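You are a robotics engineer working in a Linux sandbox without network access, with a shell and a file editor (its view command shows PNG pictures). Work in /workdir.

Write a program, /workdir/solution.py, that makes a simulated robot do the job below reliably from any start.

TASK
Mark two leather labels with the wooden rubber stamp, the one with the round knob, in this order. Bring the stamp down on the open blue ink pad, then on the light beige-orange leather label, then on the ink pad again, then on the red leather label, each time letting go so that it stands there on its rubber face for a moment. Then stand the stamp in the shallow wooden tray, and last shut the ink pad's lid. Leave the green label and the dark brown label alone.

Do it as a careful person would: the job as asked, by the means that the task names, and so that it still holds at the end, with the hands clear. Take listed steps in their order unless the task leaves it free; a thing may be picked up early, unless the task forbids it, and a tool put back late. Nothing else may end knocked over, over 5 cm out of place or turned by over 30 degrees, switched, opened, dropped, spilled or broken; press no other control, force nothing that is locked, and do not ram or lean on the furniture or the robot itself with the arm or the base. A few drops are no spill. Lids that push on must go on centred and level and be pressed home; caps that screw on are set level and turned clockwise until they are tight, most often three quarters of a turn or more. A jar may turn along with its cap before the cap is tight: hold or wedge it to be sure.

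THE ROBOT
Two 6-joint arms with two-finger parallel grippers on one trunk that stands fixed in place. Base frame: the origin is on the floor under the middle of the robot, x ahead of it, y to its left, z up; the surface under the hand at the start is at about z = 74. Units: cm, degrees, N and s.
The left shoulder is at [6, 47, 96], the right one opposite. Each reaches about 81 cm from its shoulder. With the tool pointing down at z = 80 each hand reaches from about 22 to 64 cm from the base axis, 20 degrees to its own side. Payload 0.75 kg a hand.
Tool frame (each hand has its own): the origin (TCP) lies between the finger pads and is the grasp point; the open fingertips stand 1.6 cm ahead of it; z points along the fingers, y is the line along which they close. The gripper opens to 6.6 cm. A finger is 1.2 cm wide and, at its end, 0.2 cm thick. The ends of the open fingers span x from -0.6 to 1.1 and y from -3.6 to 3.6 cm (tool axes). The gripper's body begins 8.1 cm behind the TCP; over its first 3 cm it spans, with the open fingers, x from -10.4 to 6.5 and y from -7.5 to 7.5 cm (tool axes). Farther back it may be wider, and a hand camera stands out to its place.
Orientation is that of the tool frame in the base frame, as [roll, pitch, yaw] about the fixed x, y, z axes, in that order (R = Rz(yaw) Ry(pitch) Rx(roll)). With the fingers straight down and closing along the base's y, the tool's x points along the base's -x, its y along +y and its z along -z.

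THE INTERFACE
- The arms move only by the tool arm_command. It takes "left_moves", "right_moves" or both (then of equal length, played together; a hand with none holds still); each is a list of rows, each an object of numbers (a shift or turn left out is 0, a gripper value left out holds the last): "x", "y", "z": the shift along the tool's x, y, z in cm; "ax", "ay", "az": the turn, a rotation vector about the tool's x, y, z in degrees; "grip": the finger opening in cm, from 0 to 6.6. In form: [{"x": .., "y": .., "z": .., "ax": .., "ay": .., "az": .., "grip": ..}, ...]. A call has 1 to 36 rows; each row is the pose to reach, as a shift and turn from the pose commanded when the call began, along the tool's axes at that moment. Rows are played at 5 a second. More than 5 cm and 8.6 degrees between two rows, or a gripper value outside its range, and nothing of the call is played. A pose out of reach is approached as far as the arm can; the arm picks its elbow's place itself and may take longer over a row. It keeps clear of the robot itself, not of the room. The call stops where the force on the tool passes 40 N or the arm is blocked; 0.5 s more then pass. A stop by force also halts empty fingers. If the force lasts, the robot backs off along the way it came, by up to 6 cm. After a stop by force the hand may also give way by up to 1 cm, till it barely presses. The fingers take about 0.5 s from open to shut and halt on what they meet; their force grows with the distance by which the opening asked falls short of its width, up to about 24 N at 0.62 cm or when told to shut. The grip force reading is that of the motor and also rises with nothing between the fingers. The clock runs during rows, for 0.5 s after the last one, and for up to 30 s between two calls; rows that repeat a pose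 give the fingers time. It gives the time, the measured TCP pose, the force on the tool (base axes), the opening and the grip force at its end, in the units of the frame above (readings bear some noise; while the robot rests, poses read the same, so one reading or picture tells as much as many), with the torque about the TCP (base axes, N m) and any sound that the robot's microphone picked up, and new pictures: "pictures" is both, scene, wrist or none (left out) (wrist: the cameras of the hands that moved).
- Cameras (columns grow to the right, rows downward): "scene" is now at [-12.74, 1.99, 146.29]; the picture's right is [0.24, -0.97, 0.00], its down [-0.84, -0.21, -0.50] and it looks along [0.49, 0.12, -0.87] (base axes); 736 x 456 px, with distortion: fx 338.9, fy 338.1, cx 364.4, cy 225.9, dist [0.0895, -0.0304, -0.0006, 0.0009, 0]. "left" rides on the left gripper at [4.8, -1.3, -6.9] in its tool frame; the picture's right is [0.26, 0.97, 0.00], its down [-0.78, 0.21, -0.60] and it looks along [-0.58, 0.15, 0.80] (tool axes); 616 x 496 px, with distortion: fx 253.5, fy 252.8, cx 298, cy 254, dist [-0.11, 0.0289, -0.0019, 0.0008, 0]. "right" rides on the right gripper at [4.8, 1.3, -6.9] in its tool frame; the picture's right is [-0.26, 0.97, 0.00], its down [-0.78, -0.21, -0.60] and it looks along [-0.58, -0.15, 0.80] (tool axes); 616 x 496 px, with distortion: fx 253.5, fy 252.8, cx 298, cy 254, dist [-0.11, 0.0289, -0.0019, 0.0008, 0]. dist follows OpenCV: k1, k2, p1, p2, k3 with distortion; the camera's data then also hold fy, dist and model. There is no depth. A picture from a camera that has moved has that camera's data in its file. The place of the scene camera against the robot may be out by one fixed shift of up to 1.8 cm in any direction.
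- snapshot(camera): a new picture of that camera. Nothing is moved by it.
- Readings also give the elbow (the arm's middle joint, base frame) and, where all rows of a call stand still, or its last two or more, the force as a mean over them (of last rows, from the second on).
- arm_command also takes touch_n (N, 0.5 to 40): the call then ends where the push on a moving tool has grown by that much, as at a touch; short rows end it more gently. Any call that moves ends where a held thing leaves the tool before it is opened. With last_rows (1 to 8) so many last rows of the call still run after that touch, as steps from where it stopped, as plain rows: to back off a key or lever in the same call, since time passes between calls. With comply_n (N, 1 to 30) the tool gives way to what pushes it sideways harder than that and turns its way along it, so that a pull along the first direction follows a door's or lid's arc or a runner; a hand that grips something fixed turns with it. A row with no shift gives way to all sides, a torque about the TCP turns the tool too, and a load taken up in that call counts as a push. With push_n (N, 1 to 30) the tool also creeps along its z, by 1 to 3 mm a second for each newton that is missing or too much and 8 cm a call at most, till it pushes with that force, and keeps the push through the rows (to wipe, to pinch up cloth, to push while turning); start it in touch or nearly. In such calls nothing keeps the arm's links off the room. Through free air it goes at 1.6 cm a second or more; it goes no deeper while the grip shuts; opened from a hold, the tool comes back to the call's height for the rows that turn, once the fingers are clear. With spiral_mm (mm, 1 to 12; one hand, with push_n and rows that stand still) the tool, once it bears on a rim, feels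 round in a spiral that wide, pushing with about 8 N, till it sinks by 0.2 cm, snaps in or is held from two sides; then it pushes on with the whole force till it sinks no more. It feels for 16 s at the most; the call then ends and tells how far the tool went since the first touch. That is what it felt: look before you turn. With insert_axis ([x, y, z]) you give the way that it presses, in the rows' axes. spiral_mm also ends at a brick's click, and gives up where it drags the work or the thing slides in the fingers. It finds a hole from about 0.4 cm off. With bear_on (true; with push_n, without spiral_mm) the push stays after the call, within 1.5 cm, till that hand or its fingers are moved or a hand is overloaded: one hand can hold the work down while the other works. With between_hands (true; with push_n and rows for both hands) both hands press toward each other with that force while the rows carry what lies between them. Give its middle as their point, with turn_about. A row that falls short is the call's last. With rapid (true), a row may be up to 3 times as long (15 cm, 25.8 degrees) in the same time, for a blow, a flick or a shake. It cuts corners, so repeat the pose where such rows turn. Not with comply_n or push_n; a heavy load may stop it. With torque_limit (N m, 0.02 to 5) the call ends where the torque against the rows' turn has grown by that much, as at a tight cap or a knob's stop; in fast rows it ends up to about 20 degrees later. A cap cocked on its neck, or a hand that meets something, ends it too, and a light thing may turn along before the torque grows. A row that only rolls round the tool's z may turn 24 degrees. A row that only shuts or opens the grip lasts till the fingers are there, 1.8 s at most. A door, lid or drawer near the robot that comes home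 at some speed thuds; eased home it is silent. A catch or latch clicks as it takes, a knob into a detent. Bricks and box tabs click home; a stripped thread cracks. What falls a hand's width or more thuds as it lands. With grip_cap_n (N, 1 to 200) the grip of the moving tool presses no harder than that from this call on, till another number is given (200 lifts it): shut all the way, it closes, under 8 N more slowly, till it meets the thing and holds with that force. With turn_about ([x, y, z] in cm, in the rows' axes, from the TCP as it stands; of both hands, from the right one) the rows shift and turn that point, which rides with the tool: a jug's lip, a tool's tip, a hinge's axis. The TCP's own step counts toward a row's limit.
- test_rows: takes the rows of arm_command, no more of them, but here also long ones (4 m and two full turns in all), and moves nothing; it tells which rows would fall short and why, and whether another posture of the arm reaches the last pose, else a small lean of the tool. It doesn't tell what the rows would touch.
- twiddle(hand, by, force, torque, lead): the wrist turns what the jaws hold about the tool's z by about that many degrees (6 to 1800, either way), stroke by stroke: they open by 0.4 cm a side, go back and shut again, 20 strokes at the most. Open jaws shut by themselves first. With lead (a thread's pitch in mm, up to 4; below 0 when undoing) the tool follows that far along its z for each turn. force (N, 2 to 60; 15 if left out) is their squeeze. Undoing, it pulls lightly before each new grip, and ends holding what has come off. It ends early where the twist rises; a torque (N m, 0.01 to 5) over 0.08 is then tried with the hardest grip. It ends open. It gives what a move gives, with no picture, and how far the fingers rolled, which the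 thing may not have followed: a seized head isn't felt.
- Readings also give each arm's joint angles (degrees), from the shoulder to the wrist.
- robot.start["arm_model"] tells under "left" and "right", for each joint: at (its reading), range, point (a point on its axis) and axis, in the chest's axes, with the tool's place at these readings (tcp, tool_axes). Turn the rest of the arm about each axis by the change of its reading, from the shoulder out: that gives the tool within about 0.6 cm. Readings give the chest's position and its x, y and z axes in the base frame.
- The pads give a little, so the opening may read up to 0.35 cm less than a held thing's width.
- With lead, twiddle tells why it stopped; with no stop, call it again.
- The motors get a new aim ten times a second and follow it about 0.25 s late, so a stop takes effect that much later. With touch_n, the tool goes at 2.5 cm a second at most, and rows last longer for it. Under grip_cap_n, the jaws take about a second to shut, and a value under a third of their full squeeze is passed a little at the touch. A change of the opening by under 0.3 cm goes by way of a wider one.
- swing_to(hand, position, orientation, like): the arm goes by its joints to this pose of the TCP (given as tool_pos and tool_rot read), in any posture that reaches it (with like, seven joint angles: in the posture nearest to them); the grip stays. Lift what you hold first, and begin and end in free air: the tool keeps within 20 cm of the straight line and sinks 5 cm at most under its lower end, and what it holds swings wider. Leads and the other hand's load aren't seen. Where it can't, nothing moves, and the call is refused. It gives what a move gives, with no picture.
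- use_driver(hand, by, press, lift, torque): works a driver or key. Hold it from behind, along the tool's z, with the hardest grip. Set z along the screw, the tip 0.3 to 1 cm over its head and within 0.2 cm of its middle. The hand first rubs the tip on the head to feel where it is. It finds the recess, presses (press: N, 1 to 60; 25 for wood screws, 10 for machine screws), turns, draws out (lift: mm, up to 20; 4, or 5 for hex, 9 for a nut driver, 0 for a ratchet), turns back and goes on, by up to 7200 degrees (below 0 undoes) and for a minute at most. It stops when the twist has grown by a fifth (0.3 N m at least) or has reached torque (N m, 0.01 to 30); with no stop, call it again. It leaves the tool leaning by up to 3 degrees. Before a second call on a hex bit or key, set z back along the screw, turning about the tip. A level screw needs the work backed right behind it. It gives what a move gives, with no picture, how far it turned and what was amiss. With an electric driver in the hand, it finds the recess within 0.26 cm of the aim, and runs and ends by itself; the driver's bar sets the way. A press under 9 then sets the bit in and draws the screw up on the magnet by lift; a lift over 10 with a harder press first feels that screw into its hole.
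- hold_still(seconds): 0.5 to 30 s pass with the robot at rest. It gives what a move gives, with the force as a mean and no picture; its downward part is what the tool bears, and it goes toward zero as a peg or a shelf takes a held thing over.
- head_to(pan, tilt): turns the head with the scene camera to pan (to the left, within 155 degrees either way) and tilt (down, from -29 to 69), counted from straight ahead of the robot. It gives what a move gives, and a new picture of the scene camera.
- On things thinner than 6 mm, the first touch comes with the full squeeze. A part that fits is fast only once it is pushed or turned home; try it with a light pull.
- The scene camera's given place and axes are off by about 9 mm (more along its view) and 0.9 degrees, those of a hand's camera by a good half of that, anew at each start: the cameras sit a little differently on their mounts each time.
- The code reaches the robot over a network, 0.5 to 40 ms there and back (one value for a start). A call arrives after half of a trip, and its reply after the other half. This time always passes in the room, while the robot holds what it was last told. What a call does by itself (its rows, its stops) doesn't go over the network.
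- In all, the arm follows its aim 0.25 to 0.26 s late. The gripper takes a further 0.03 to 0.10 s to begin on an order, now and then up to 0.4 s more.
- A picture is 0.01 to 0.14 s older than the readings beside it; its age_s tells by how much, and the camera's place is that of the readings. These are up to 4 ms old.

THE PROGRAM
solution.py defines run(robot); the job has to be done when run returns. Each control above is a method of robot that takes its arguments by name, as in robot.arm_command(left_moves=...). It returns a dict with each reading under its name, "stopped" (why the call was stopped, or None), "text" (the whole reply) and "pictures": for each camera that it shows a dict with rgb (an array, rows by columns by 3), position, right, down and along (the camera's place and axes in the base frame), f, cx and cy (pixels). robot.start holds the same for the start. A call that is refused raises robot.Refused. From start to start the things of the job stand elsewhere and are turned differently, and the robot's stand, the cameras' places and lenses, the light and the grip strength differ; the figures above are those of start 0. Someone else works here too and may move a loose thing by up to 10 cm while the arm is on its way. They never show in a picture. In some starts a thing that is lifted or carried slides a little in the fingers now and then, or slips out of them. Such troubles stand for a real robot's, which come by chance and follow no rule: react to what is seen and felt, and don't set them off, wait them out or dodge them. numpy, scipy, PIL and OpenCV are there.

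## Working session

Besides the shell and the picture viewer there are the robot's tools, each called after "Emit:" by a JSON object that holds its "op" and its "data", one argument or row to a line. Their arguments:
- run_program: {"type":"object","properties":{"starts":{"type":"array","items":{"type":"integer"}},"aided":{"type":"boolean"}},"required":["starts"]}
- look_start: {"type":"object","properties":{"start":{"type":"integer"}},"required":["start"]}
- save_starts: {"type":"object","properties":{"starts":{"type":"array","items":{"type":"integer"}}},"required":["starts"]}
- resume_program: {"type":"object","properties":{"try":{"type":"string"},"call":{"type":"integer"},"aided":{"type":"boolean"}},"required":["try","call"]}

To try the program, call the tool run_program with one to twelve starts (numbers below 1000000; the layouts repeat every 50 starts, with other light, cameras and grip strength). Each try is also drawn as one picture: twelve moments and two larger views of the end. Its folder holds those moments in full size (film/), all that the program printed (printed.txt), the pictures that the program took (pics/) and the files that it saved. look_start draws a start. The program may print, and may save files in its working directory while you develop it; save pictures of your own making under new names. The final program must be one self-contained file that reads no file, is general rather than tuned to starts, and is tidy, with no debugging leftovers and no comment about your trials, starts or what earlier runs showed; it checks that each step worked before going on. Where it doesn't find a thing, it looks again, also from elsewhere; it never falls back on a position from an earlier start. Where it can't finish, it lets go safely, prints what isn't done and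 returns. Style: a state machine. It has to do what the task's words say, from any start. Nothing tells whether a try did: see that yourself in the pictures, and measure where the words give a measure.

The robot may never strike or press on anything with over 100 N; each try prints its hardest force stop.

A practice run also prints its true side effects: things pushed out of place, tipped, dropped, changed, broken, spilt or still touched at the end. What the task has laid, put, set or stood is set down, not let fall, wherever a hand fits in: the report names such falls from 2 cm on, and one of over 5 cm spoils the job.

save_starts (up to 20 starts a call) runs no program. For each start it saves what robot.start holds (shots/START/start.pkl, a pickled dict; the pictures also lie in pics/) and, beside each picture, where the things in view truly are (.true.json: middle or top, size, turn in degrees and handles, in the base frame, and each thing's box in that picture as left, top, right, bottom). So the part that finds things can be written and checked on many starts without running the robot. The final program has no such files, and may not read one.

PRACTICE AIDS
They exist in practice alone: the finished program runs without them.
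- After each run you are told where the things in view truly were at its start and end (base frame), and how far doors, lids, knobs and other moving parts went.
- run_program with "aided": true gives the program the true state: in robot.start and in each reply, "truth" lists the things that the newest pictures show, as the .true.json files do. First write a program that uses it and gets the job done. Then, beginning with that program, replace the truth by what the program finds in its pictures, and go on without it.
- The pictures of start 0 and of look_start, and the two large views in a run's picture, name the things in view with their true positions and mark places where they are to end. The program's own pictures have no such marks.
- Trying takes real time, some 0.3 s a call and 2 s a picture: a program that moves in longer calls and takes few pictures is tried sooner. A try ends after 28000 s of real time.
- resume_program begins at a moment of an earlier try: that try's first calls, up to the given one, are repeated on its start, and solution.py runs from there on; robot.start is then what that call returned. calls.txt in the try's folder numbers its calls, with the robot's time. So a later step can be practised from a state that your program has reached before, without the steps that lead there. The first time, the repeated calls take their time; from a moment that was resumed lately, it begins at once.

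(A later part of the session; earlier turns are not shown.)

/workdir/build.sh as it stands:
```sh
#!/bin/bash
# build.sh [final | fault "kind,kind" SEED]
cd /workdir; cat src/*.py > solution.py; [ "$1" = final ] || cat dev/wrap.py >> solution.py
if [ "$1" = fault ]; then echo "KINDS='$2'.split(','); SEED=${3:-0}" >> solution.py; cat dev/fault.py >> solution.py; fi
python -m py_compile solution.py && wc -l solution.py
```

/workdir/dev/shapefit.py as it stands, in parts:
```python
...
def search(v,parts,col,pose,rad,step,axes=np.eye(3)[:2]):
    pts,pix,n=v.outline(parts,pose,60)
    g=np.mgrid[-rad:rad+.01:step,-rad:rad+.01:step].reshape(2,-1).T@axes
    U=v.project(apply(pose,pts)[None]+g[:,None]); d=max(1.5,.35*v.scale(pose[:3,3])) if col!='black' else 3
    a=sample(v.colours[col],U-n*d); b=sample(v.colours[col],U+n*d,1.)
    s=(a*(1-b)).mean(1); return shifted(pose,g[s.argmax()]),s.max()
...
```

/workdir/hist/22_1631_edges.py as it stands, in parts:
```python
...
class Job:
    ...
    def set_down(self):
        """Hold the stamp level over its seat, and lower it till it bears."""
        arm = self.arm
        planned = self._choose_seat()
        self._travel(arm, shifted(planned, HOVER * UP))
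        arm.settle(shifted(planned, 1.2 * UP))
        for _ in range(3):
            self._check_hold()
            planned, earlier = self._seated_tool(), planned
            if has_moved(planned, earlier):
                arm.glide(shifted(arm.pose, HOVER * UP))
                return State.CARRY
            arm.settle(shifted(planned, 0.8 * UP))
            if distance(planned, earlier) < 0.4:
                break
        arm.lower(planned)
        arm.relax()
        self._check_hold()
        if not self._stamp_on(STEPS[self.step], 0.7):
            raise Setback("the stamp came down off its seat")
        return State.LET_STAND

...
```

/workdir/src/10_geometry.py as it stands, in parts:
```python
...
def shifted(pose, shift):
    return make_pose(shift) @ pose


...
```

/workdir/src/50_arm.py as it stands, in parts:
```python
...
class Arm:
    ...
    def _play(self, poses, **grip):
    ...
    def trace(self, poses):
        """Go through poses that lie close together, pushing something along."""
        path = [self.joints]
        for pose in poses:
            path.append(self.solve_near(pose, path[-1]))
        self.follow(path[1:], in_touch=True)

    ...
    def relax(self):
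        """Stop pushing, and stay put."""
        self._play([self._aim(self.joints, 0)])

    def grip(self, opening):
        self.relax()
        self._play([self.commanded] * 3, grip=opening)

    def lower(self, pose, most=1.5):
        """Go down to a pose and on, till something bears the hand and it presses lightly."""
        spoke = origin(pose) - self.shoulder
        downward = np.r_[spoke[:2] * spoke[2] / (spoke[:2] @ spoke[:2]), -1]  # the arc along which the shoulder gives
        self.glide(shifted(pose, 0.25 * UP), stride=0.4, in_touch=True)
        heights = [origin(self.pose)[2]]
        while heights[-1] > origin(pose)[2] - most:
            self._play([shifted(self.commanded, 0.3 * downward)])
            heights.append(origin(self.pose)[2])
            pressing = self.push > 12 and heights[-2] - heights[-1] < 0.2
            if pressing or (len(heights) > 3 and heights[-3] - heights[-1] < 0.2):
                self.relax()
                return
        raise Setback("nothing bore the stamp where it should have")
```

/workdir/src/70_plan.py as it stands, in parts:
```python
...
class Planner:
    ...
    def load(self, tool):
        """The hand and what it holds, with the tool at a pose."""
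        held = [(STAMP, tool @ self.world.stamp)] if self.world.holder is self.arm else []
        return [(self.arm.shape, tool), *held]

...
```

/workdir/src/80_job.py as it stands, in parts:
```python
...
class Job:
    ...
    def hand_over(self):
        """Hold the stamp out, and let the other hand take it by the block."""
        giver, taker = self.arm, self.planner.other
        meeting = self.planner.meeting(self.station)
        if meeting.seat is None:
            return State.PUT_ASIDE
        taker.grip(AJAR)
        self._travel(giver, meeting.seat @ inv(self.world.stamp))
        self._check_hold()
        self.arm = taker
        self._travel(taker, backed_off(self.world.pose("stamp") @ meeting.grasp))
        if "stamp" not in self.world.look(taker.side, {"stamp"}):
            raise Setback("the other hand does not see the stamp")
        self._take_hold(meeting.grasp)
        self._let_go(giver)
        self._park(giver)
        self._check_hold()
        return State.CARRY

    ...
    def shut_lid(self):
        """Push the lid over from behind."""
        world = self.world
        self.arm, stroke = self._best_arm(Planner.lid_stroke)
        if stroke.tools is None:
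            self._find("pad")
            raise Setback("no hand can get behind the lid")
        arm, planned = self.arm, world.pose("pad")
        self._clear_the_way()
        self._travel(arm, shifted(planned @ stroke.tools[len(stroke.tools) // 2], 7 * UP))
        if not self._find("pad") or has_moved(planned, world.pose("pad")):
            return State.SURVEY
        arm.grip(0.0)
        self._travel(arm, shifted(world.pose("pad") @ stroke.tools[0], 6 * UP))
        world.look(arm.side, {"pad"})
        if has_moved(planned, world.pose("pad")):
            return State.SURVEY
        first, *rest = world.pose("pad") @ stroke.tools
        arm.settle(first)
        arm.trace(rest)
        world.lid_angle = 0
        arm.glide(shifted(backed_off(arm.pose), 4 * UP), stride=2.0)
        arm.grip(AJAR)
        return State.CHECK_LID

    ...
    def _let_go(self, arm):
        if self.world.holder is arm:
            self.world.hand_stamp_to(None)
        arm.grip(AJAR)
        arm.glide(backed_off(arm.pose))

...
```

Emit:
{"op": "run_program", "data": {
  "starts": [300010,202,210,5263,71027,205,400036,400037]
}}

```text
start 300010: the program ran to its end; ended at 190 s after 161 calls; force stops 0; side effects: none; picture: runs/027_start300010/film.png
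truly, at the start (base frame, cm): rubber stamp middle [30.6, -10.5, 77.9], turned 154.0 degrees; ink pad middle [31.8, 9.3, 74.6], turned 118.0 degrees; leather label middle [35.8, 26.6, 74.2], turned 14.0 degrees; leather label middle [25.0, -1.3, 74.2], turned 32.0 degrees; label tray top [27.1, 34.4, 74.5], turned -88.0 degrees; ink pad lid middle [26.8, 6.6, 78.7], turned to 115.0 degrees (shut 0.0, open 115.0); care card middle [44.3, 0.0, 74.0], turned -103.0 degrees; row counter plus key middle [43.4, 28.3, 76.0], slid to -0.0 (shut 0.0, open 0.2); crochet hook middle [62.8, 30.5, 82.5], turned 9.0 degrees; crochet hook middle [62.3, 27.0, 82.4], turned 136.0 degrees; row counter clear key middle [43.4, 25.3, 76.0], slid to -0.0 (shut 0.0, open 0.2); row counter middle [45.3, 27.0, 74.9], turned -90.0 degrees; pale yarn ball middle [54.0, 47.8, 78.0], turned -90.0 degrees; leather label middle [34.8, 38.0, 74.2], turned -90.0 degrees; mobile phone middle [47.3, 14.5, 74.4], turned -73.0 degrees; pale yarn ball middle [63.4, 45.0, 78.0], turned -90.0 degrees
truly, at the end (base frame, cm): rubber stamp middle [27.0, 34.5, 78.4], turned 97.0 degrees; ink pad middle [31.8, 9.3, 74.6], turned 118.0 degrees; leather label middle [35.8, 26.6, 74.2], turned 14.0 degrees; leather label middle [25.0, -1.3, 74.2], turned 32.0 degrees; label tray top [27.1, 34.4, 74.5], turned -88.0 degrees; ink pad lid middle [32.0, 9.4, 75.5], turned to -0.0 degrees (shut 0.0, open 115.0); leather label middle [34.8, 38.0, 74.2], turned -90.0 degrees; label tray middle [27.1, 34.4, 74.7], turned -88.0 degrees; pale yarn ball middle [54.0, 47.8, 78.0], turned -90.0 degrees; yarn scale tare button middle [48.8, -56.4, 75.9], slid to -0.0 (shut 0.0, open 0.2); row counter plus key middle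 [43.4, 28.3, 76.0], slid to -0.0 (shut 0.0, open 0.2); row counter clear key middle [43.4, 25.3, 76.0], slid to -0.0 (shut 0.0, open 0.2); row counter middle [45.3, 27.0, 74.9], turned -90.0 degrees; mottled yarn ball middle [56.3, 56.6, 78.3], turned -90.0 degrees; bead bowl middle [53.0, -34.0, 76.6], turned -90.0 degrees; stitch chart middle [33.4, 68.2, 74.0], its own corners [[25.5, 75.5, 74.0], [25.6, 60.9, 74.0], [41.4, 61.0, 74.0], [41.3, 75.6, 74.0]], 100% lying open
truly, parts that move: ink pad lid turns from 0 (shut) to 115 (open) degrees: 115 at the start, -0 to 115 on the way, -0 at the end; row counter plus key slides from 0 (shut) to 2 (open) mm: -0 at the start, -0 to -0 on the way, -0 at the end; row counter clear key slides from 0 (shut) to 2 (open) mm: -0 at the start, -0 to -0 on the way, -0 at the end; yarn scale tare button slides from 0 (shut) to 2 (open) mm: -0 at the start, -0 to -0 on the way, -0 at the end
The stamp stood on the pad.
The stamp stood on the beige label.
The stamp stood on the pad.
The stamp stood on the red label.
The stamp stood in the tray.
The ink pad's lid is shut.
The job is done.
looks 46 calls 161 real 253

start 202: the program ran to its end; ended at 246 s after 198 calls; force stops 0; side effects: none; picture: runs/027_start202/film.png
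truly, at the start (base frame, cm): rubber stamp middle [23.9, -19.7, 77.9], turned -91.0 degrees; ink pad middle [30.7, 3.0, 74.6], turned -86.0 degrees; leather label middle [35.1, 12.8, 74.2], turned 5.0 degrees; leather label middle [41.2, -16.9, 74.2], turned 17.0 degrees; label tray top [27.4, 30.0, 74.5], turned 89.0 degrees; ink pad lid middle [36.4, 3.4, 78.7], turned to 115.0 degrees (shut 0.0, open 115.0); row counter clear key middle [47.1, 20.3, 76.0], slid to -0.0 (shut 0.0, open 0.2); row counter plus key middle [47.1, 23.3, 76.0], slid to -0.0 (shut 0.0, open 0.2); row counter middle [49.0, 22.0, 74.9], turned -90.0 degrees; leather label middle [38.5, 33.0, 74.2], turned -90.0 degrees; label tray middle [27.4, 30.0, 74.7], turned 89.0 degrees; mobile phone middle [51.0, 9.5, 74.4], turned -73.0 degrees; crochet hook middle [66.0, 22.0, 82.4], turned 136.0 degrees; crochet hook middle [66.5, 25.5, 82.5], turned 9.0 degrees; care card middle [48.0, -5.0, 74.0], turned -103.0 degrees; pale yarn ball middle [54.0, 42.8, 78.0], turned -90.0 degrees
truly, at the end (base frame, cm): rubber stamp middle [28.6, 30.0, 78.4], turned -76.0 degrees; ink pad middle [30.7, 3.0, 74.6], turned -86.0 degrees; leather label middle [35.1, 12.8, 74.2], turned 5.0 degrees; leather label middle [41.2, -16.9, 74.2], turned 17.0 degrees; label tray top [27.4, 30.0, 74.5], turned 89.0 degrees; ink pad lid middle [30.5, 3.0, 75.5], turned to -0.0 degrees (shut 0.0, open 115.0); leather label middle [38.5, 33.0, 74.2], turned -90.0 degrees; label tray middle [27.4, 30.0, 74.7], turned 89.0 degrees; pale yarn ball middle [54.0, 42.8, 78.0], turned -90.0 degrees; stitch chart middle [33.4, 63.2, 74.0], its own corners [[25.5, 70.5, 74.0], [25.6, 55.9, 74.0], [41.4, 56.0, 74.0],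 [41.3, 70.6, 74.0]], 100% lying open; bead bowl middle [53.0, -39.0, 76.6], turned -90.0 degrees; yarn scale tare button middle [48.8, -61.4, 75.9], slid to -0.0 (shut 0.0, open 0.2); mottled yarn ball middle [56.3, 51.6, 78.3], turned -90.0 degrees; row counter plus key middle [47.1, 23.3, 76.0], slid to -0.0 (shut 0.0, open 0.2); crochet hook middle [34.5, 72.7, 75.4], turned -8.0 degrees; yarn scale middle [58.0, -57.0, 74.9], turned -97.0 degrees
truly, parts that move: ink pad lid turns from 0 (shut) to 115 (open) degrees: 115 at the start, -0 to 115 on the way, -0 at the end; row counter clear key slides from 0 (shut) to 2 (open) mm: -0 at the start, -0 to -0 on the way, -0 at the end; row counter plus key slides from 0 (shut) to 2 (open) mm: -0 at the start, -0 to -0 on the way, -0 at the end; yarn scale tare button slides from 0 (shut) to 2 (open) mm: -0 at the start, -0 to -0 on the way, -0 at the end
The stamp stood on the pad.
The stamp stood on the beige label.
The stamp stood on the pad.
The stamp stood on the red label.
The stamp stood in the tray.
The ink pad's lid is shut.
The job is done.
looks 53 calls 198 real 340

start 210: the program ran to its end; ended at 197 s after 168 calls; force stops 0; side effects: none; picture: runs/027_start210/film.png
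truly, at the start (base frame, cm): rubber stamp middle [30.6, -10.5, 77.9], turned 154.0 degrees; ink pad middle [31.8, 9.3, 74.6], turned 118.0 degrees; leather label middle [35.8, 26.6, 74.2], turned 14.0 degrees; leather label middle [25.0, -1.3, 74.2], turned 32.0 degrees; label tray top [27.1, 34.4, 74.5], turned -88.0 degrees; ink pad lid middle [26.8, 6.6, 78.7], turned to 115.0 degrees (shut 0.0, open 115.0); row counter plus key middle [43.4, 28.3, 76.0], slid to -0.0 (shut 0.0, open 0.2); leather label middle [34.8, 38.0, 74.2], turned -90.0 degrees; row counter clear key middle [43.4, 25.3, 76.0], slid to -0.0 (shut 0.0, open 0.2); row counter middle [45.3, 27.0, 74.9], turned -90.0 degrees; care card middle [44.3, 0.0, 74.0], turned -103.0 degrees; label tray middle [27.1, 34.4, 74.7], turned -88.0 degrees; pale yarn ball middle [54.0, 47.8, 78.0], turned -90.0 degrees; crochet hook middle [62.8, 30.5, 82.5], turned 9.0 degrees; crochet hook middle [62.3, 27.0, 82.4], turned 136.0 degrees; mobile phone middle [47.3, 14.5, 74.4], turned -73.0 degrees
truly, at the end (base frame, cm): rubber stamp middle [27.0, 34.5, 78.4], turned 96.0 degrees; ink pad middle [31.8, 9.3, 74.6], turned 118.0 degrees; leather label middle [35.8, 26.6, 74.2], turned 14.0 degrees; leather label middle [25.0, -1.3, 74.2], turned 32.0 degrees; label tray top [27.1, 34.4, 74.5], turned -88.0 degrees; ink pad lid middle [32.0, 9.4, 75.5], turned to -0.0 degrees (shut 0.0, open 115.0); leather label middle [34.8, 38.0, 74.2], turned -90.0 degrees; label tray middle [27.1, 34.4, 74.7], turned -88.0 degrees; pale yarn ball middle [54.0, 47.8, 78.0], turned -90.0 degrees; yarn scale tare button middle [48.8, -56.4, 75.9], slid to -0.0 (shut 0.0, open 0.2); row counter plus key middle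 [43.4, 28.3, 76.0], slid to -0.0 (shut 0.0, open 0.2); row counter clear key middle [43.4, 25.3, 76.0], slid to -0.0 (shut 0.0, open 0.2); mottled yarn ball middle [56.3, 56.6, 78.3], turned -90.0 degrees; row counter middle [45.3, 27.0, 74.9], turned -90.0 degrees; bead bowl middle [53.0, -34.0, 76.6], turned -90.0 degrees; stitch chart middle [33.4, 68.2, 74.0], its own corners [[25.5, 75.5, 74.0], [25.6, 60.9, 74.0], [41.4, 61.0, 74.0], [41.3, 75.6, 74.0]], 100% lying open
truly, parts that move: ink pad lid turns from 0 (shut) to 115 (open) degrees: 115 at the start, -0 to 115 on the way, -0 at the end; row counter plus key slides from 0 (shut) to 2 (open) mm: -0 at the start, -0 to -0 on the way, -0 at the end; row counter clear key slides from 0 (shut) to 2 (open) mm: -0 at the start, -0 to -0 on the way, -0 at the end; yarn scale tare button slides from 0 (shut) to 2 (open) mm: -0 at the start, -0 to -0 on the way, -0 at the end
The stamp stood on the pad.
The stamp stood on the beige label.
The stamp stood on the pad.
The stamp stood on the red label.
The stamp stood in the tray.
The ink pad's lid is shut.
The job is done.
looks 46 calls 168 real 264

start 5263: the program ran to its end; ended at 214 s after 172 calls; force stops 0; side effects: none; picture: runs/027_start5263/film.png
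truly, at the start (base frame, cm): rubber stamp middle [28.4, -5.9, 77.9], turned 19.0 degrees; ink pad middle [36.0, 6.3, 74.6], turned -5.0 degrees; leather label middle [45.3, 25.3, 74.2], turned 117.0 degrees; leather label middle [43.7, -9.2, 74.2], turned 113.0 degrees; label tray top [33.8, 23.5, 74.5], turned 2.0 degrees; ink pad lid middle [36.5, 12.0, 78.7], turned to 115.0 degrees (shut 0.0, open 115.0); leather label middle [26.6, 3.0, 74.2], turned -90.0 degrees; leather label middle [42.6, 33.0, 74.2], turned -90.0 degrees; label tray middle [33.8, 23.5, 74.7], turned 2.0 degrees; row counter plus key middle [51.2, 23.3, 76.0], slid to -0.0 (shut 0.0, open 0.2); row counter middle [53.1, 22.0, 74.9], turned -90.0 degrees; care card middle [52.1, -5.0, 74.0], turned -103.0 degrees; pale yarn ball middle [59.0, 42.8, 78.0], turned -90.0 degrees; mobile phone middle [55.1, 9.5, 74.4], turned -73.0 degrees; crochet hook middle [70.6, 25.5, 82.5], turned 9.0 degrees; mottled yarn ball middle [61.3, 51.6, 78.3], turned -90.0 degrees
truly, at the end (base frame, cm): rubber stamp middle [34.0, 23.2, 78.4], turned -37.0 degrees; ink pad middle [36.0, 6.3, 74.6], turned -5.0 degrees; leather label middle [45.3, 25.3, 74.2], turned 117.0 degrees; leather label middle [43.7, -9.2, 74.2], turned 113.0 degrees; label tray top [33.8, 23.5, 74.5], turned 2.0 degrees; ink pad lid middle [36.0, 6.1, 75.5], turned to -0.0 degrees (shut 0.0, open 115.0); leather label middle [42.6, 33.0, 74.2], turned -90.0 degrees; stitch chart middle [38.4, 63.2, 74.0], its own corners [[30.5, 70.5, 74.0], [30.6, 55.9, 74.0], [46.4, 56.0, 74.0], [46.3, 70.6, 74.0]], 100% lying open; label tray middle [33.8, 23.5, 74.7], turned 2.0 degrees; pale yarn ball middle [59.0, 42.8, 78.0], turned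 -90.0 degrees; bead bowl middle [58.0, -39.0, 76.6], turned -90.0 degrees; yarn scale tare button middle [53.8, -61.4, 75.9], slid to -0.0 (shut 0.0, open 0.2); mottled yarn ball middle [61.3, 51.6, 78.3], turned -90.0 degrees; crochet hook middle [39.5, 72.7, 75.4], turned -8.0 degrees; row counter plus key middle [51.2, 23.3, 76.0], slid to -0.0 (shut 0.0, open 0.2); yarn ball middle [39.5, 77.0, 78.8], turned -90.0 degrees
truly, parts that move: ink pad lid turns from 0 (shut) to 115 (open) degrees: 115 at the start, -0 to 115 on the way, -0 at the end; row counter plus key slides from 0 (shut) to 2 (open) mm: -0 at the start, -0 to -0 on the way, -0 at the end; yarn scale tare button slides from 0 (shut) to 2 (open) mm: -0 at the start, -0 to -0 on the way, -0 at the end; row counter clear key slides from 0 (shut) to 2 (open) mm: -0 at the start, -0 to -0 on the way, -0 at the end
The stamp stood on the pad.
The stamp stood on the beige label.
The stamp stood on the pad.
The stamp stood on the red label.
The stamp stood in the tray.
The ink pad's lid is shut.
The job is done.
looks 45 calls 172 real 277

start 71027: the program ran to its end; ended at 239 s after 190 calls; force stops 0; side effects: none; picture: runs/027_start71027/film.png
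truly, at the start (base frame, cm): rubber stamp middle [31.6, -18.9, 77.9], turned 164.0 degrees; ink pad middle [45.7, 2.2, 74.6], turned 84.0 degrees; leather label middle [48.7, 22.5, 74.2], turned 137.0 degrees; leather label middle [62.1, -13.7, 74.2], turned 175.0 degrees; label tray top [35.0, 24.4, 74.5], turned -55.0 degrees; ink pad lid middle [40.0, 2.8, 78.7], turned to 115.0 degrees (shut 0.0, open 115.0); leather label middle [31.0, 3.1, 74.2], turned -90.0 degrees; label tray middle [35.0, 24.4, 74.7], turned -55.0 degrees; care card middle [56.5, -4.9, 74.0], turned -103.0 degrees; row counter clear key middle [55.6, 20.4, 76.0], slid to -0.0 (shut 0.0, open 0.2); row counter plus key middle [55.6, 23.4, 76.0], slid to -0.0 (shut 0.0, open 0.2); leather label middle [47.0, 33.1, 74.2], turned -90.0 degrees; granny square middle [60.0, -28.0, 74.3], its own corners [[52.1, -25.0, 74.3], [57.0, -35.9, 74.3], [67.9, -31.0, 74.3], [63.0, -20.1, 74.3]], 100% lying open; row counter middle [57.5, 22.1, 74.9], turned -90.0 degrees; mobile phone middle [59.5, 9.6, 74.4], turned -73.0 degrees
truly, at the end (base frame, cm): rubber stamp middle [35.4, 24.1, 78.4], turned 126.0 degrees; ink pad middle [45.7, 2.2, 74.6], turned 84.0 degrees; leather label middle [48.7, 22.5, 74.2], turned 137.0 degrees; leather label middle [62.1, -13.7, 74.2], turned 175.0 degrees; label tray top [35.0, 24.4, 74.5], turned -55.0 degrees; ink pad lid middle [45.9, 2.2, 75.5], turned to -0.0 degrees (shut 0.0, open 115.0); stitch chart middle [38.4, 58.2, 74.0], its own corners [[30.5, 65.5, 74.0], [30.6, 50.9, 74.0], [46.4, 51.0, 74.0], [46.3, 65.6, 74.0]], 100% lying open; leather label middle [47.0, 33.1, 74.2], turned -90.0 degrees; crochet hook middle [39.5, 67.7, 75.4], turned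 -8.0 degrees; label tray middle [35.0, 24.4, 74.7], turned -55.0 degrees; yarn ball middle [39.5, 72.0, 78.8], turned -90.0 degrees; bead bowl middle [58.0, -44.0, 76.6], turned -90.0 degrees; pale yarn ball middle [59.0, 37.8, 78.0], turned -90.0 degrees; mottled yarn ball middle [61.3, 46.6, 78.3], turned -90.0 degrees; stoneware plate middle [39.7, 72.1, 75.3], turned -90.0 degrees; yarn scale tare button middle [53.8, -66.4, 75.9], slid to -0.0 (shut 0.0, open 0.2)
truly, parts that move: ink pad lid turns from 0 (shut) to 115 (open) degrees: 115 at the start, -0 to 115 on the way, -0 at the end; row counter clear key slides from 0 (shut) to 2 (open) mm: -0 at the start, -0 to -0 on the way, -0 at the end; row counter plus key slides from 0 (shut) to 2 (open) mm: -0 at the start, -0 to -0 on the way, -0 at the end; yarn scale tare button slides from 0 (shut) to 2 (open) mm: -0 at the start, -0 to -0 on the way, -0 at the end; winder zero key slides from 0 (shut) to 2 (open) mm: -0 at the start, -0 to -0 on the way, -0 at the end; press ram slides from 0 (shut) to 50 (open) mm: -0 at the start, -0 to -0 on the way, -0 at the end; winder crank turns from 0 (shut) to 360 (open) degrees: -0 at the start, -0 to -0 on the way, -0 at the end
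The stamp stood on the pad.
The stamp stood on the beige label.
The stamp stood on the pad.
The stamp stood on the red label.
The stamp stood in the tray.
The ink pad's lid is shut.
The job is done.
looks 51 calls 190 real 334

start 205: the program ran to its end; ended at 224 s after 173 calls; force stops 0; side effects: none; picture: runs/027_start205/film.png
truly, at the start (base frame, cm): rubber stamp middle [25.7, -8.5, 77.9], turned -172.0 degrees; ink pad middle [33.0, -0.1, 74.6], turned -162.0 degrees; leather label middle [40.5, 21.0, 74.2], turned 79.0 degrees; leather label middle [39.0, -24.6, 74.2], turned -137.0 degrees; label tray top [29.7, 23.2, 74.5], turned 5.0 degrees; ink pad lid middle [34.8, -5.5, 78.7], turned to 115.0 degrees (shut 0.0, open 115.0); leather label middle [40.4, 28.0, 74.2], turned -90.0 degrees; row counter plus key middle [49.0, 18.3, 76.0], slid to -0.0 (shut 0.0, open 0.2); label tray middle [29.7, 23.2, 74.7], turned 5.0 degrees; row counter clear key middle [49.0, 15.3, 76.0], slid to -0.0 (shut 0.0, open 0.2); row counter middle [50.9, 17.0, 74.9], turned -90.0 degrees; leather label middle [24.4, -2.0, 74.2], turned -90.0 degrees; pale yarn ball middle [59.0, 37.8, 78.0], turned -90.0 degrees; care card middle [49.9, -10.0, 74.0], turned -103.0 degrees; crochet hook middle [68.4, 20.5, 82.5], turned 9.0 degrees; crochet hook middle [67.9, 17.0, 82.4], turned 136.0 degrees
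truly, at the end (base frame, cm): rubber stamp middle [28.7, 21.4, 78.4], turned 5.0 degrees; ink pad middle [33.0, -0.1, 74.6], turned -162.0 degrees; leather label middle [40.5, 21.0, 74.2], turned 80.0 degrees; leather label middle [39.1, -24.6, 74.2], turned -137.0 degrees; label tray top [29.7, 23.2, 74.5], turned 5.0 degrees; ink pad lid middle [32.9, 0.1, 75.5], turned to -0.0 degrees (shut 0.0, open 115.0); stitch chart middle [38.5, 58.2, 74.0], its own corners [[30.5, 65.5, 74.0], [30.6, 50.9, 74.0], [46.4, 51.0, 74.0], [46.3, 65.6, 74.0]], 100% lying open; leather label middle [40.4, 28.0, 74.2], turned -90.0 degrees; crochet hook middle [39.5, 67.7, 75.4], turned -8.0 degrees; pale yarn ball middle [59.0, 37.8, 78.0], turned -90.0 degrees; label tray middle [29.7, 23.2, 74.7], turned 5.0 degrees; yarn ball middle [39.5, 72.0, 78.8], turned -90.0 degrees; mottled yarn ball middle [61.4, 46.6, 78.3], turned -90.0 degrees; bead bowl middle [58.0, -44.0, 76.6], turned -90.0 degrees; stoneware plate middle [39.7, 72.1, 75.3], turned -90.0 degrees; yarn scale tare button middle [53.8, -66.4, 75.9], slid to -0.0 (shut 0.0, open 0.2)
truly, parts that move: ink pad lid turns from 0 (shut) to 115 (open) degrees: 115 at the start, -0 to 115 on the way, -0 at the end; row counter plus key slides from 0 (shut) to 2 (open) mm: -0 at the start, -0 to -0 on the way, -0 at the end; row counter clear key slides from 0 (shut) to 2 (open) mm: -0 at the start, -0 to -0 on the way, -0 at the end; yarn scale tare button slides from 0 (shut) to 2 (open) mm: -0 at the start, -0 to -0 on the way, -0 at the end
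The stamp stood on the pad.
The stamp stood on the beige label.
The stamp stood on the pad.
The stamp stood on the red label.
The stamp stood in the tray.
The ink pad's lid is shut.
The job is done.
looks 48 calls 173 real 323

start 400036: the program ran to its end; ended at 186 s after 165 calls; force stops 0; side effects: none; picture: runs/027_start400036/film.png
truly, at the start (base frame, cm): rubber stamp middle [34.6, -14.1, 77.9], turned -125.0 degrees; ink pad middle [32.2, 8.5, 74.6], turned 67.0 degrees; leather label middle [40.2, 28.5, 74.2], turned -124.0 degrees; leather label middle [25.9, -8.0, 74.2], turned 138.0 degrees; label tray top [25.4, 25.6, 74.5], turned 157.0 degrees; ink pad lid middle [26.9, 10.7, 78.7], turned to 115.0 degrees (shut 0.0, open 115.0); care card middle [48.0, 0.0, 74.0], turned -103.0 degrees; row counter plus key middle [47.1, 28.3, 76.0], slid to -0.0 (shut 0.0, open 0.2); row counter clear key middle [47.1, 25.3, 76.0], slid to -0.0 (shut 0.0, open 0.2); leather label middle [38.5, 38.0, 74.2], turned -90.0 degrees; leather label middle [22.5, 8.0, 74.2], turned -90.0 degrees; row counter middle [49.0, 27.0, 74.9], turned -90.0 degrees; pale yarn ball middle [54.0, 47.8, 78.0], turned -90.0 degrees; crochet hook middle [66.5, 30.5, 82.5], turned 9.0 degrees; crochet hook middle [66.0, 27.0, 82.4], turned 136.0 degrees; mobile phone middle [51.0, 14.5, 74.4], turned -73.0 degrees
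truly, at the end (base frame, cm): rubber stamp middle [25.3, 25.8, 78.4], turned -24.0 degrees; ink pad middle [32.2, 8.5, 74.6], turned 67.0 degrees; leather label middle [40.2, 28.5, 74.2], turned -124.0 degrees; leather label middle [25.9, -8.0, 74.2], turned 138.0 degrees; label tray top [25.4, 25.6, 74.5], turned 157.0 degrees; ink pad lid middle [32.4, 8.4, 75.5], turned to -0.0 degrees (shut 0.0, open 115.0); leather label middle [38.5, 38.0, 74.2], turned -90.0 degrees; yarn scale tare button middle [48.8, -56.4, 75.9], slid to -0.0 (shut 0.0, open 0.2); pale yarn ball middle [54.0, 47.8, 78.0], turned -90.0 degrees; row counter plus key middle [47.1, 28.3, 76.0], slid to -0.0 (shut 0.0, open 0.2); label tray middle [25.4, 25.6, 74.7], turned 157.0 degrees; bead bowl middle [53.0, -34.0, 76.6], turned -90.0 degrees; mottled yarn ball middle [56.3, 56.6, 78.3], turned -90.0 degrees; stitch chart middle [33.4, 68.2, 74.0], its own corners [[25.5, 75.5, 74.0], [25.6, 60.9, 74.0], [41.4, 61.0, 74.0], [41.3, 75.6, 74.0]], 100% lying open; row counter middle [49.0, 27.0, 74.9], turned -90.0 degrees; yarn scale middle [58.0, -52.0, 74.9], turned -97.0 degrees
truly, parts that move: ink pad lid turns from 0 (shut) to 115 (open) degrees: 115 at the start, -0 to 115 on the way, -0 at the end; row counter plus key slides from 0 (shut) to 2 (open) mm: -0 at the start, -0 to -0 on the way, -0 at the end; row counter clear key slides from 0 (shut) to 2 (open) mm: -0 at the start, -0 to -0 on the way, -0 at the end; yarn scale tare button slides from 0 (shut) to 2 (open) mm: -0 at the start, -0 to -0 on the way, -0 at the end
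The stamp stood on the pad.
The stamp stood on the beige label.
The stamp stood on the pad.
The stamp stood on the red label.
The stamp stood in the tray.
The ink pad's lid is shut.
The job is done.
looks 46 calls 165 real 247

start 400037: the program ran to its end; ended at 229 s after 178 calls; force stops 0; side effects: none; picture: runs/027_start400037/film.png
truly, at the start (base frame, cm): rubber stamp middle [29.3, -12.7, 77.9], turned -112.0 degrees; ink pad middle [31.0, -1.3, 74.6], turned -54.0 degrees; leather label middle [31.6, 15.2, 74.2], turned 168.0 degrees; leather label middle [38.9, -14.9, 74.2], turned -164.0 degrees; label tray top [27.0, 27.5, 74.5], turned -117.0 degrees; ink pad lid middle [35.6, 2.0, 78.7], turned to 115.0 degrees (shut 0.0, open 115.0); row counter clear key middle [45.0, 20.3, 76.0], slid to -0.0 (shut 0.0, open 0.2); row counter plus key middle [45.0, 23.3, 76.0], slid to -0.0 (shut 0.0, open 0.2); row counter middle [46.9, 22.0, 74.9], turned -90.0 degrees; label tray middle [27.0, 27.5, 74.7], turned -117.0 degrees; leather label middle [36.4, 33.0, 74.2], turned -90.0 degrees; mobile phone middle [48.9, 9.5, 74.4], turned -73.0 degrees; crochet hook middle [63.9, 22.0, 82.4], turned 136.0 degrees; crochet hook middle [64.4, 25.5, 82.5], turned 9.0 degrees; care card middle [45.9, -5.0, 74.0], turned -103.0 degrees; hook stand middle [64.4, 19.5, 76.7], turned -90.0 degrees
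truly, at the end (base frame, cm): rubber stamp middle [27.0, 27.3, 78.4], turned 13.0 degrees; ink pad middle [31.0, -1.3, 74.6], turned -54.0 degrees; leather label middle [31.6, 15.2, 74.2], turned 168.0 degrees; leather label middle [38.9, -14.9, 74.2], turned -164.0 degrees; label tray top [27.0, 27.5, 74.5], turned -117.0 degrees; ink pad lid middle [30.8, -1.4, 75.5], turned to -0.0 degrees (shut 0.0, open 115.0); leather label middle [36.4, 33.0, 74.2], turned -90.0 degrees; stitch chart middle [33.4, 63.2, 74.0], its own corners [[25.5, 70.5, 74.0], [25.6, 55.9, 74.0], [41.4, 56.0, 74.0], [41.3, 70.6, 74.0]], 100% lying open; pale yarn ball middle [54.0, 42.8, 78.0], turned -90.0 degrees; label tray middle [27.0, 27.5, 74.7], turned -117.0 degrees; bead bowl middle [53.0, -39.0, 76.6], turned -90.0 degrees; mottled yarn ball middle [56.3, 51.6, 78.3], turned -90.0 degrees; yarn scale tare button middle [48.8, -61.4, 75.9], slid to -0.0 (shut 0.0, open 0.2); row counter plus key middle [45.0, 23.3, 76.0], slid to -0.0 (shut 0.0, open 0.2); crochet hook middle [34.5, 72.7, 75.4], turned -8.0 degrees; yarn ball middle [34.5, 77.0, 78.8], turned -90.0 degrees
truly, parts that move: ink pad lid turns from 0 (shut) to 115 (open) degrees: 115 at the start, -0 to 115 on the way, -0 at the end; row counter clear key slides from 0 (shut) to 2 (open) mm: -0 at the start, -0 to -0 on the way, -0 at the end; row counter plus key slides from 0 (shut) to 2 (open) mm: -0 at the start, -0 to -0 on the way, -0 at the end; yarn scale tare button slides from 0 (shut) to 2 (open) mm: -0 at the start, -0 to -0 on the way, -0 at the end
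The stamp stood on the pad.
The stamp stood on the beige label.
The stamp stood on the pad.
The stamp stood on the red label.
The stamp stood in the tray.
The ink pad's lid is shut.
The job is done.
looks 49 calls 178 real 322
```

```bash
cd /workdir && python sm.py 27; grep -h "lower" runs/027*/trace.txt | python -c "
import sys,re,numpy as np
F=[eval(re.search(r'Fz (\[.*?\])',l)[1]) for l in sys.stdin]
print(sorted(round(max(f)) for f in F)); print(sorted(len(f) for f in F))"; grep -h "lower" runs/027*/trace.txt | sed 's/.*end //' | tr '\n' ' '
```

```text
202 | p 0.6 y-0, b 0.2 y0, p 0.2 y-0, r 0.6 y0, t 1.2 y16 | HO 
205 | p 0.2 y0, b 0.2 y0, p 0.2 y-0, r 0.3 y-0, t 2.0 y-1  
210 | p 0.5 y0, b 0.4 y0, p 0.4 y-0, r 0.2 y0, t 0.1 y5  
5263 | p 0.3 y1, b 0.4 y0, p 0.2 y0, r 0.3 y0, t 0.5 y-39  
71027 | p 1.0 y6, b 0.2 y-0, p 0.5 y-0, r 0.4 y1, t 0.5 y0 | HO  8:slide 0.9
300010 | p 0.4 y1, b 0.6 y-0, p 0.2 y-0, r 0.1 y-0, t 0.0 y4  
400036 | p 0.1 y0, b 0.2 y0, p 0.7 y-0, r 0.3 y-0, t 0.1 y-1  
400037 | p 0.1 y0, b 0.0 y-1, p 0.2 y-0, r 0.4 y-1, t 0.2 y-50  
[-3, 7, 8, 9, 9, 10, 10, 11, 11, 11, 12, 12, 12, 12, 13, 13, 13, 13, 13, 13, 13, 13, 14, 14, 14, 14, 14, 14, 15, 15, 15, 15, 15, 16, 16, 16, 16, 16, 19, 23]
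[4, 4, 4, 4, 4, 4, 4, 4, 4, 4, 4, 4, 4, 5, 5, 5, 5, 5, 5, 5, 5, 5, 5, 5, 5, 5, 5, 5, 5, 5, 5, 5, 5, 5, 6, 6, 6, 7, 8, 8]
[0.32 0.48 0.33] [ 0.08  0.15 -0.12] [-0.07 -0.08 -0.02] [0.3  0.28 0.03] [ 0.19 -0.07  0.09] [0.09 0.1  0.06] [-0.09  0.   -0.05] [ 0.16  0.01 -0.  ] [-0.21  0.07 -0.07] [0.18 0.12 0.08] [-0.07  0.53  0.09] [-0.28  0.32 -0.14] [ 0.06  0.03 -0.14] [ 0.09  0.05 -0.09] [-0.09  0.1  -0.  ] [ 0.    0.26 -0.06] [ 0.17  0.09 -0.09] [-0.01  0.03 -0.09] [ 0.08 -0.07  0.05] [-0.    0.03 -0.01] [ 0.07  0.08 -0.01] [-0.07  0.06 -0.03] [ 0.33 -0.48 -0.07] [ 0.08  0.22 -0.15] [-0.04  0.15  0.04] [-0.09 -0.07 -0.05] [-0.05  0.03  0.03] [-0.12 -0.07 -0.05] [-0.24 -0.26 -0.14] [ 0.04 -0.11  0.11] [ 0.01 -0.09  0.03] [ 0.27 -0.15 -0.06] [ 0.05 -0.04 -0.12] [ 0.24 -0.15 -0.02] [ 0.22 -0.31 -0.07] [-0.07 -0.01  0.  ] [ 0.    0.03 -0.09] [ 0.17 -0.14 -0.04] [0.38 0.06 0.1 ] [ 0.36 -0.23 -0.01] 
```

```bash
cd /workdir && grep -n "lower" runs/027*/trace.txt | grep "Fz \[-" | cut -c1-200; grep -n -B12 -A12 -m1 "lower" runs/027_start202/trace.txt | cut -c1-220
```

```text
runs/027_start71027/trace.txt:32:    lower dz [ 0.   -0.39 -0.36 -0.51 -0.5 ] Fz [-4.2, -4.3, -3.7, -3.0, -2.7] end [-0.07 -0.01  0.  ]
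20-    move c20 right n11 to [30.4  2.8 84.9] miss [-0.13 -0.03 -0.25] 0.3 dq [ 0.1  0.2  0.2  0.1 -0.1  0.2] F [-10.5, -22.0, -0.4]
21-  look 8 c21 right pa5/99 re8/97 br3/93 ro8/66 pa5/99 st6/100 br3/93 ro8/65 err [-0.3 -0.2  0.   0.2  1.6  2.3] knob [ 0.07 -0.15 -0.37] lean 1.0 z 79.13
22-SET_DOWN step 0 c21 t29.9 right q [64. 59. 45. -0. 76. 26.] w 2.67
23-    move c22 right n1 to [30.6  3.2 84. ] miss [-0.04  0.12 -0.03] 0.3 dq [ 0.   0.4 -0.6  0.1  0.3 -0.2] F [-11.7, -23.1, -1.4]
24-    move c23 right n2 to [30.7  3.2 82.3] miss [0.11 0.14 0.09] 0.1 dq [-0.   0.4 -0.9  0.   0.5  0.1] F [1.9, 5.0, 5.2]
25-    move c24 right n1 to [30.6  3.1 81.9] miss [ 0.04  0.01 -0.3 ] 0.3 dq [-0.   0.4 -0.2  0.  -0.1 -0.3] F [5.7, 10.5, -3.4]
26-    move c25 right n1 to [30.5  2.8 81.8] miss [-0.07 -0.24 -0.38] 0.9 dq [-0.   0.4  0.  -0.1  0.4  0.3] F [5.5, 10.5, -6.2]
27-  look 9 c26 right pa5/97 re4/94 ro7/66 pa5/97 st6/100 re4/94 ro7/67 err [-0.3 -0.3  0.1  0.3  1.5  2.2] knob [-0.   -0.08 -0.29] lean 1.8 z 76.06
28-    move c27 right n1 to [30.5  2.7 81.5] miss [-0.06 -0.22 -0.46] 0.7 dq [ 0.1  0.2  0.5 -0.5 -0.3  0.3] F [13.1, 25.6, -5.0]
29-    move c28 right n1 to [30.5  2.8 81.7] miss [-0.05 -0.08 -0.2 ] 0.2 dq [ 0.1 -0.   0.5 -0.1 -0.4 -0. ] F [-1.0, -0.4, -8.1]
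30-    move c29 right n1 to [30.5  2.9 81.8] miss [ 0.   -0.02 -0.08] 0.1 dq [-0.  -0.1  0.3  0.1 -0.3 -0. ] F [-1.6, -3.5, -1.7]
31-    move c30 right n2 to [30.7  3.1 81.9] miss [0.13 0.16 0.49] 0.7 dq [-0.1 -0.5 -0.   0.1 -0.2  0.1] F [-3.8, -8.0, 2.9]
32:    lower dz [ 0.   -0.04 -0.17 -0.56 -0.81 -0.83 -0.89 -0.39] Fz [2.9, 4.9, 5.0, 5.6, 8.2, 9.3, 12.6, -3.6] end [0.32 0.48 0.33]
33-  look 10 c38 right pa6/97 be3/97 ro8/62 pa6/97 st6/100 be3/97 ro8/63 err [-0.3 -0.2  0.1  0.3  1.5  2.3] knob [ 0.01 -0.1  -0.32] lean 0.1 z 75.63
34-  on pad True [-0.41  0.22  1.63] yaw -0 lean 0.1
35-LET_STAND step 0 c38 t42.6 right q [64. 61. 47. -0. 69. 26.] w 2.67
36-    move c41 right n7 to [30.7  3.4 88.1] miss [-0.03  0.06  0.02] 0.2 dq [ 0.1  0.2 -0.5  0.   0.4  0. ] F [-1.0, -2.0, -9.5]
37-  look 11 c43 right pa7/95 tr3/90 re10/98 be8/100 ro10/85 tr3/90 st10/99 err [-0.3 -0.2  0.1  0.3  1.5  2.2] knob [ 0.2  -0.26  6.97] lean 0.2 z 75.18
38-  on pad True [-0.48  0.27  1.18] yaw -0 lean 0.2
39-SURVEY step 1 c43 t48.6 right q [64. 56. 43. -0. 78. 26.] w 4.96
40-APPROACH step 1 c43 t48.6 right q [64. 56. 43. -0. 78. 26.] w 4.96
41-  on pad True [-0.48  0.27  1.18] yaw -0 lean 0.2
42-    move c45 right n23 to [ 33.  -45.8  98.3] miss [-0.02  0.18  0.32] 1.7 dq [-0.5 -1.1  0.4  1.2 -0.6 -0.8] F [12.1, 1.2, 3.1]
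43-    move c48 left n21 to [31.   3.5 87.6] miss [ 0.15  0.08 -0.16] 1.0 dq [-0.2  0.1  0.2  1.1 -0.3 -0.5] F [-7.0, 14.9, 1.8]
44-  look 12 c49 left pa9/99 st10/100 err [ 0.4 -0.1  0.1 -1.2 -0.1 -2.1] knob [-0.31 -0.15  6.26] lean 0.4 z 75.22
```

```bash
cd /workdir && cat dev/t_release.py; python dev/t_release.py '02[67]*' | tail -30
```

```text
# height of the stamp just before letting go, minus its height once it stands
import sys,glob,re,numpy as np
out=[]
for d in sorted(glob.glob('/workdir/runs/'+sys.argv[1])):
    try: T=open(d+'/trace.txt').read().split('\n')
    except Exception: continue
    for i,x in enumerate(T):
        if x.startswith('LET_STAND'):
            a=np.array(re.search(r'\[(.*?)\]',T[i-1])[1].split(),float)
            n=next(y for y in T[i:] if y.startswith('  on ')); b=np.array(re.search(r'\[(.*?)\]',n)[1].split(),float)
            j=i-3; zs=[]
            while T[j].startswith('    move'): zs.insert(0,float(re.search(r'to \[(.*?)\]',T[j])[1].split()[2])); j-=1
            out.append((a[2]-b[2],np.hypot(*(a-b)[:2]),d.split('/')[-1],n.split()[1],zs,np.hypot(*b[:2])))
h=np.array([o[0] for o in out]); print(len(h),'fall pct',np.percentile(h,[5,50,75,90,95,100]).round(2),'shift',np.percentile([o[1] for o in out],[50,90,100]).round(2), 'red off',np.percentile([o[5] for o in out if o[3]=='red'],[50,90,100]).round(2))
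for o in sorted(out,reverse=True)[:10]: print(round(o[0],2),*o[2:5])
80 fall pct [-0.02  0.09  0.14  0.28  0.31  0.46] shift [0.06 0.16 0.97] red off [0.29 0.42 0.55]
0.46 026_start71027 pad []
0.45 027_start202 pad []
0.41 026_start71027 red []
0.32 026_start71023 pad []
0.31 026_start71023 beige []
0.3 026_start5267 pad []
0.3 027_start400036 tray []
0.29 027_start210 tray []
0.28 027_start300010 tray []
0.26 027_start300010 red []
```

```bash
cd /workdir && cat > dev/t_rise.py <<'E'
# hand motion from the deepest press to the fingers being open
import sys,glob,pickle,re,numpy as np
R=[]
for d in sorted(glob.glob('/workdir/runs/'+sys.argv[1])):
    T=open(d+'/trace.txt').read().split('\n'); C=pickle.load(open(d+'/log.pkl','rb'))['calls']
    for x in T:
        if x.startswith('LET_STAND'):
            c=int(re.search(r' c(\d+)',x)[1]); side=x.split()[5]
            P=lambda k:np.array(C[k][2][side+'_tool_pos'])
            k=next(k for k in range(c,c+3) if 'grip' in C[k][1][side+'_moves'][0])
            a=P(k-1 if k>c else c-2)-P(c-3); b=P(k)-P(c-3)
            R.append([a[2],np.hypot(*a[:2]),b[2],np.hypot(*b[:2])])
np.set_printoptions(suppress=True); print(len(R),'rise, shift before opening; after opening'); print(np.percentile(R,[0,10,50,75,90,100],axis=0).round(2).T)
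E
python dev/t_rise.py '02[67]*'; cat > e1.py <<'E'
from dev.ed import *
sub('50','''    def grip(self, opening):
        self.relax()
''','''    def grip(self, opening):
''')
sub('50','''                self.relax()
                return
''','''                self._play([shifted(self.commanded, -0.8 * downward)])
                return
''')
sub('50','"""Go down to a pose and on, till something bears the hand and it presses lightly."""','"""Go down to a pose and on till something bears the hand, press lightly, and ease off."""')
sub('80','''        arm.grip(0.0)
        if not 2.2''','''        arm.relax()
        arm.grip(0.0)
        if not 2.2''')
sub('80','''        self._let_go(giver)
''','''        giver.relax()
        self._let_go(giver)
''')
E
python e1.py && rm e1.py && ./build.sh
```

```text
80 rise, shift before opening; after opening
[[-0.04  0.01  0.04  0.07  0.21  1.01]
 [ 0.    0.02  0.05  0.09  0.19  0.67]
 [-0.11  0.01  0.06  0.1   0.23  1.05]
 [ 0.01  0.03  0.09  0.13  0.26  0.71]]
1707 solution.py
```

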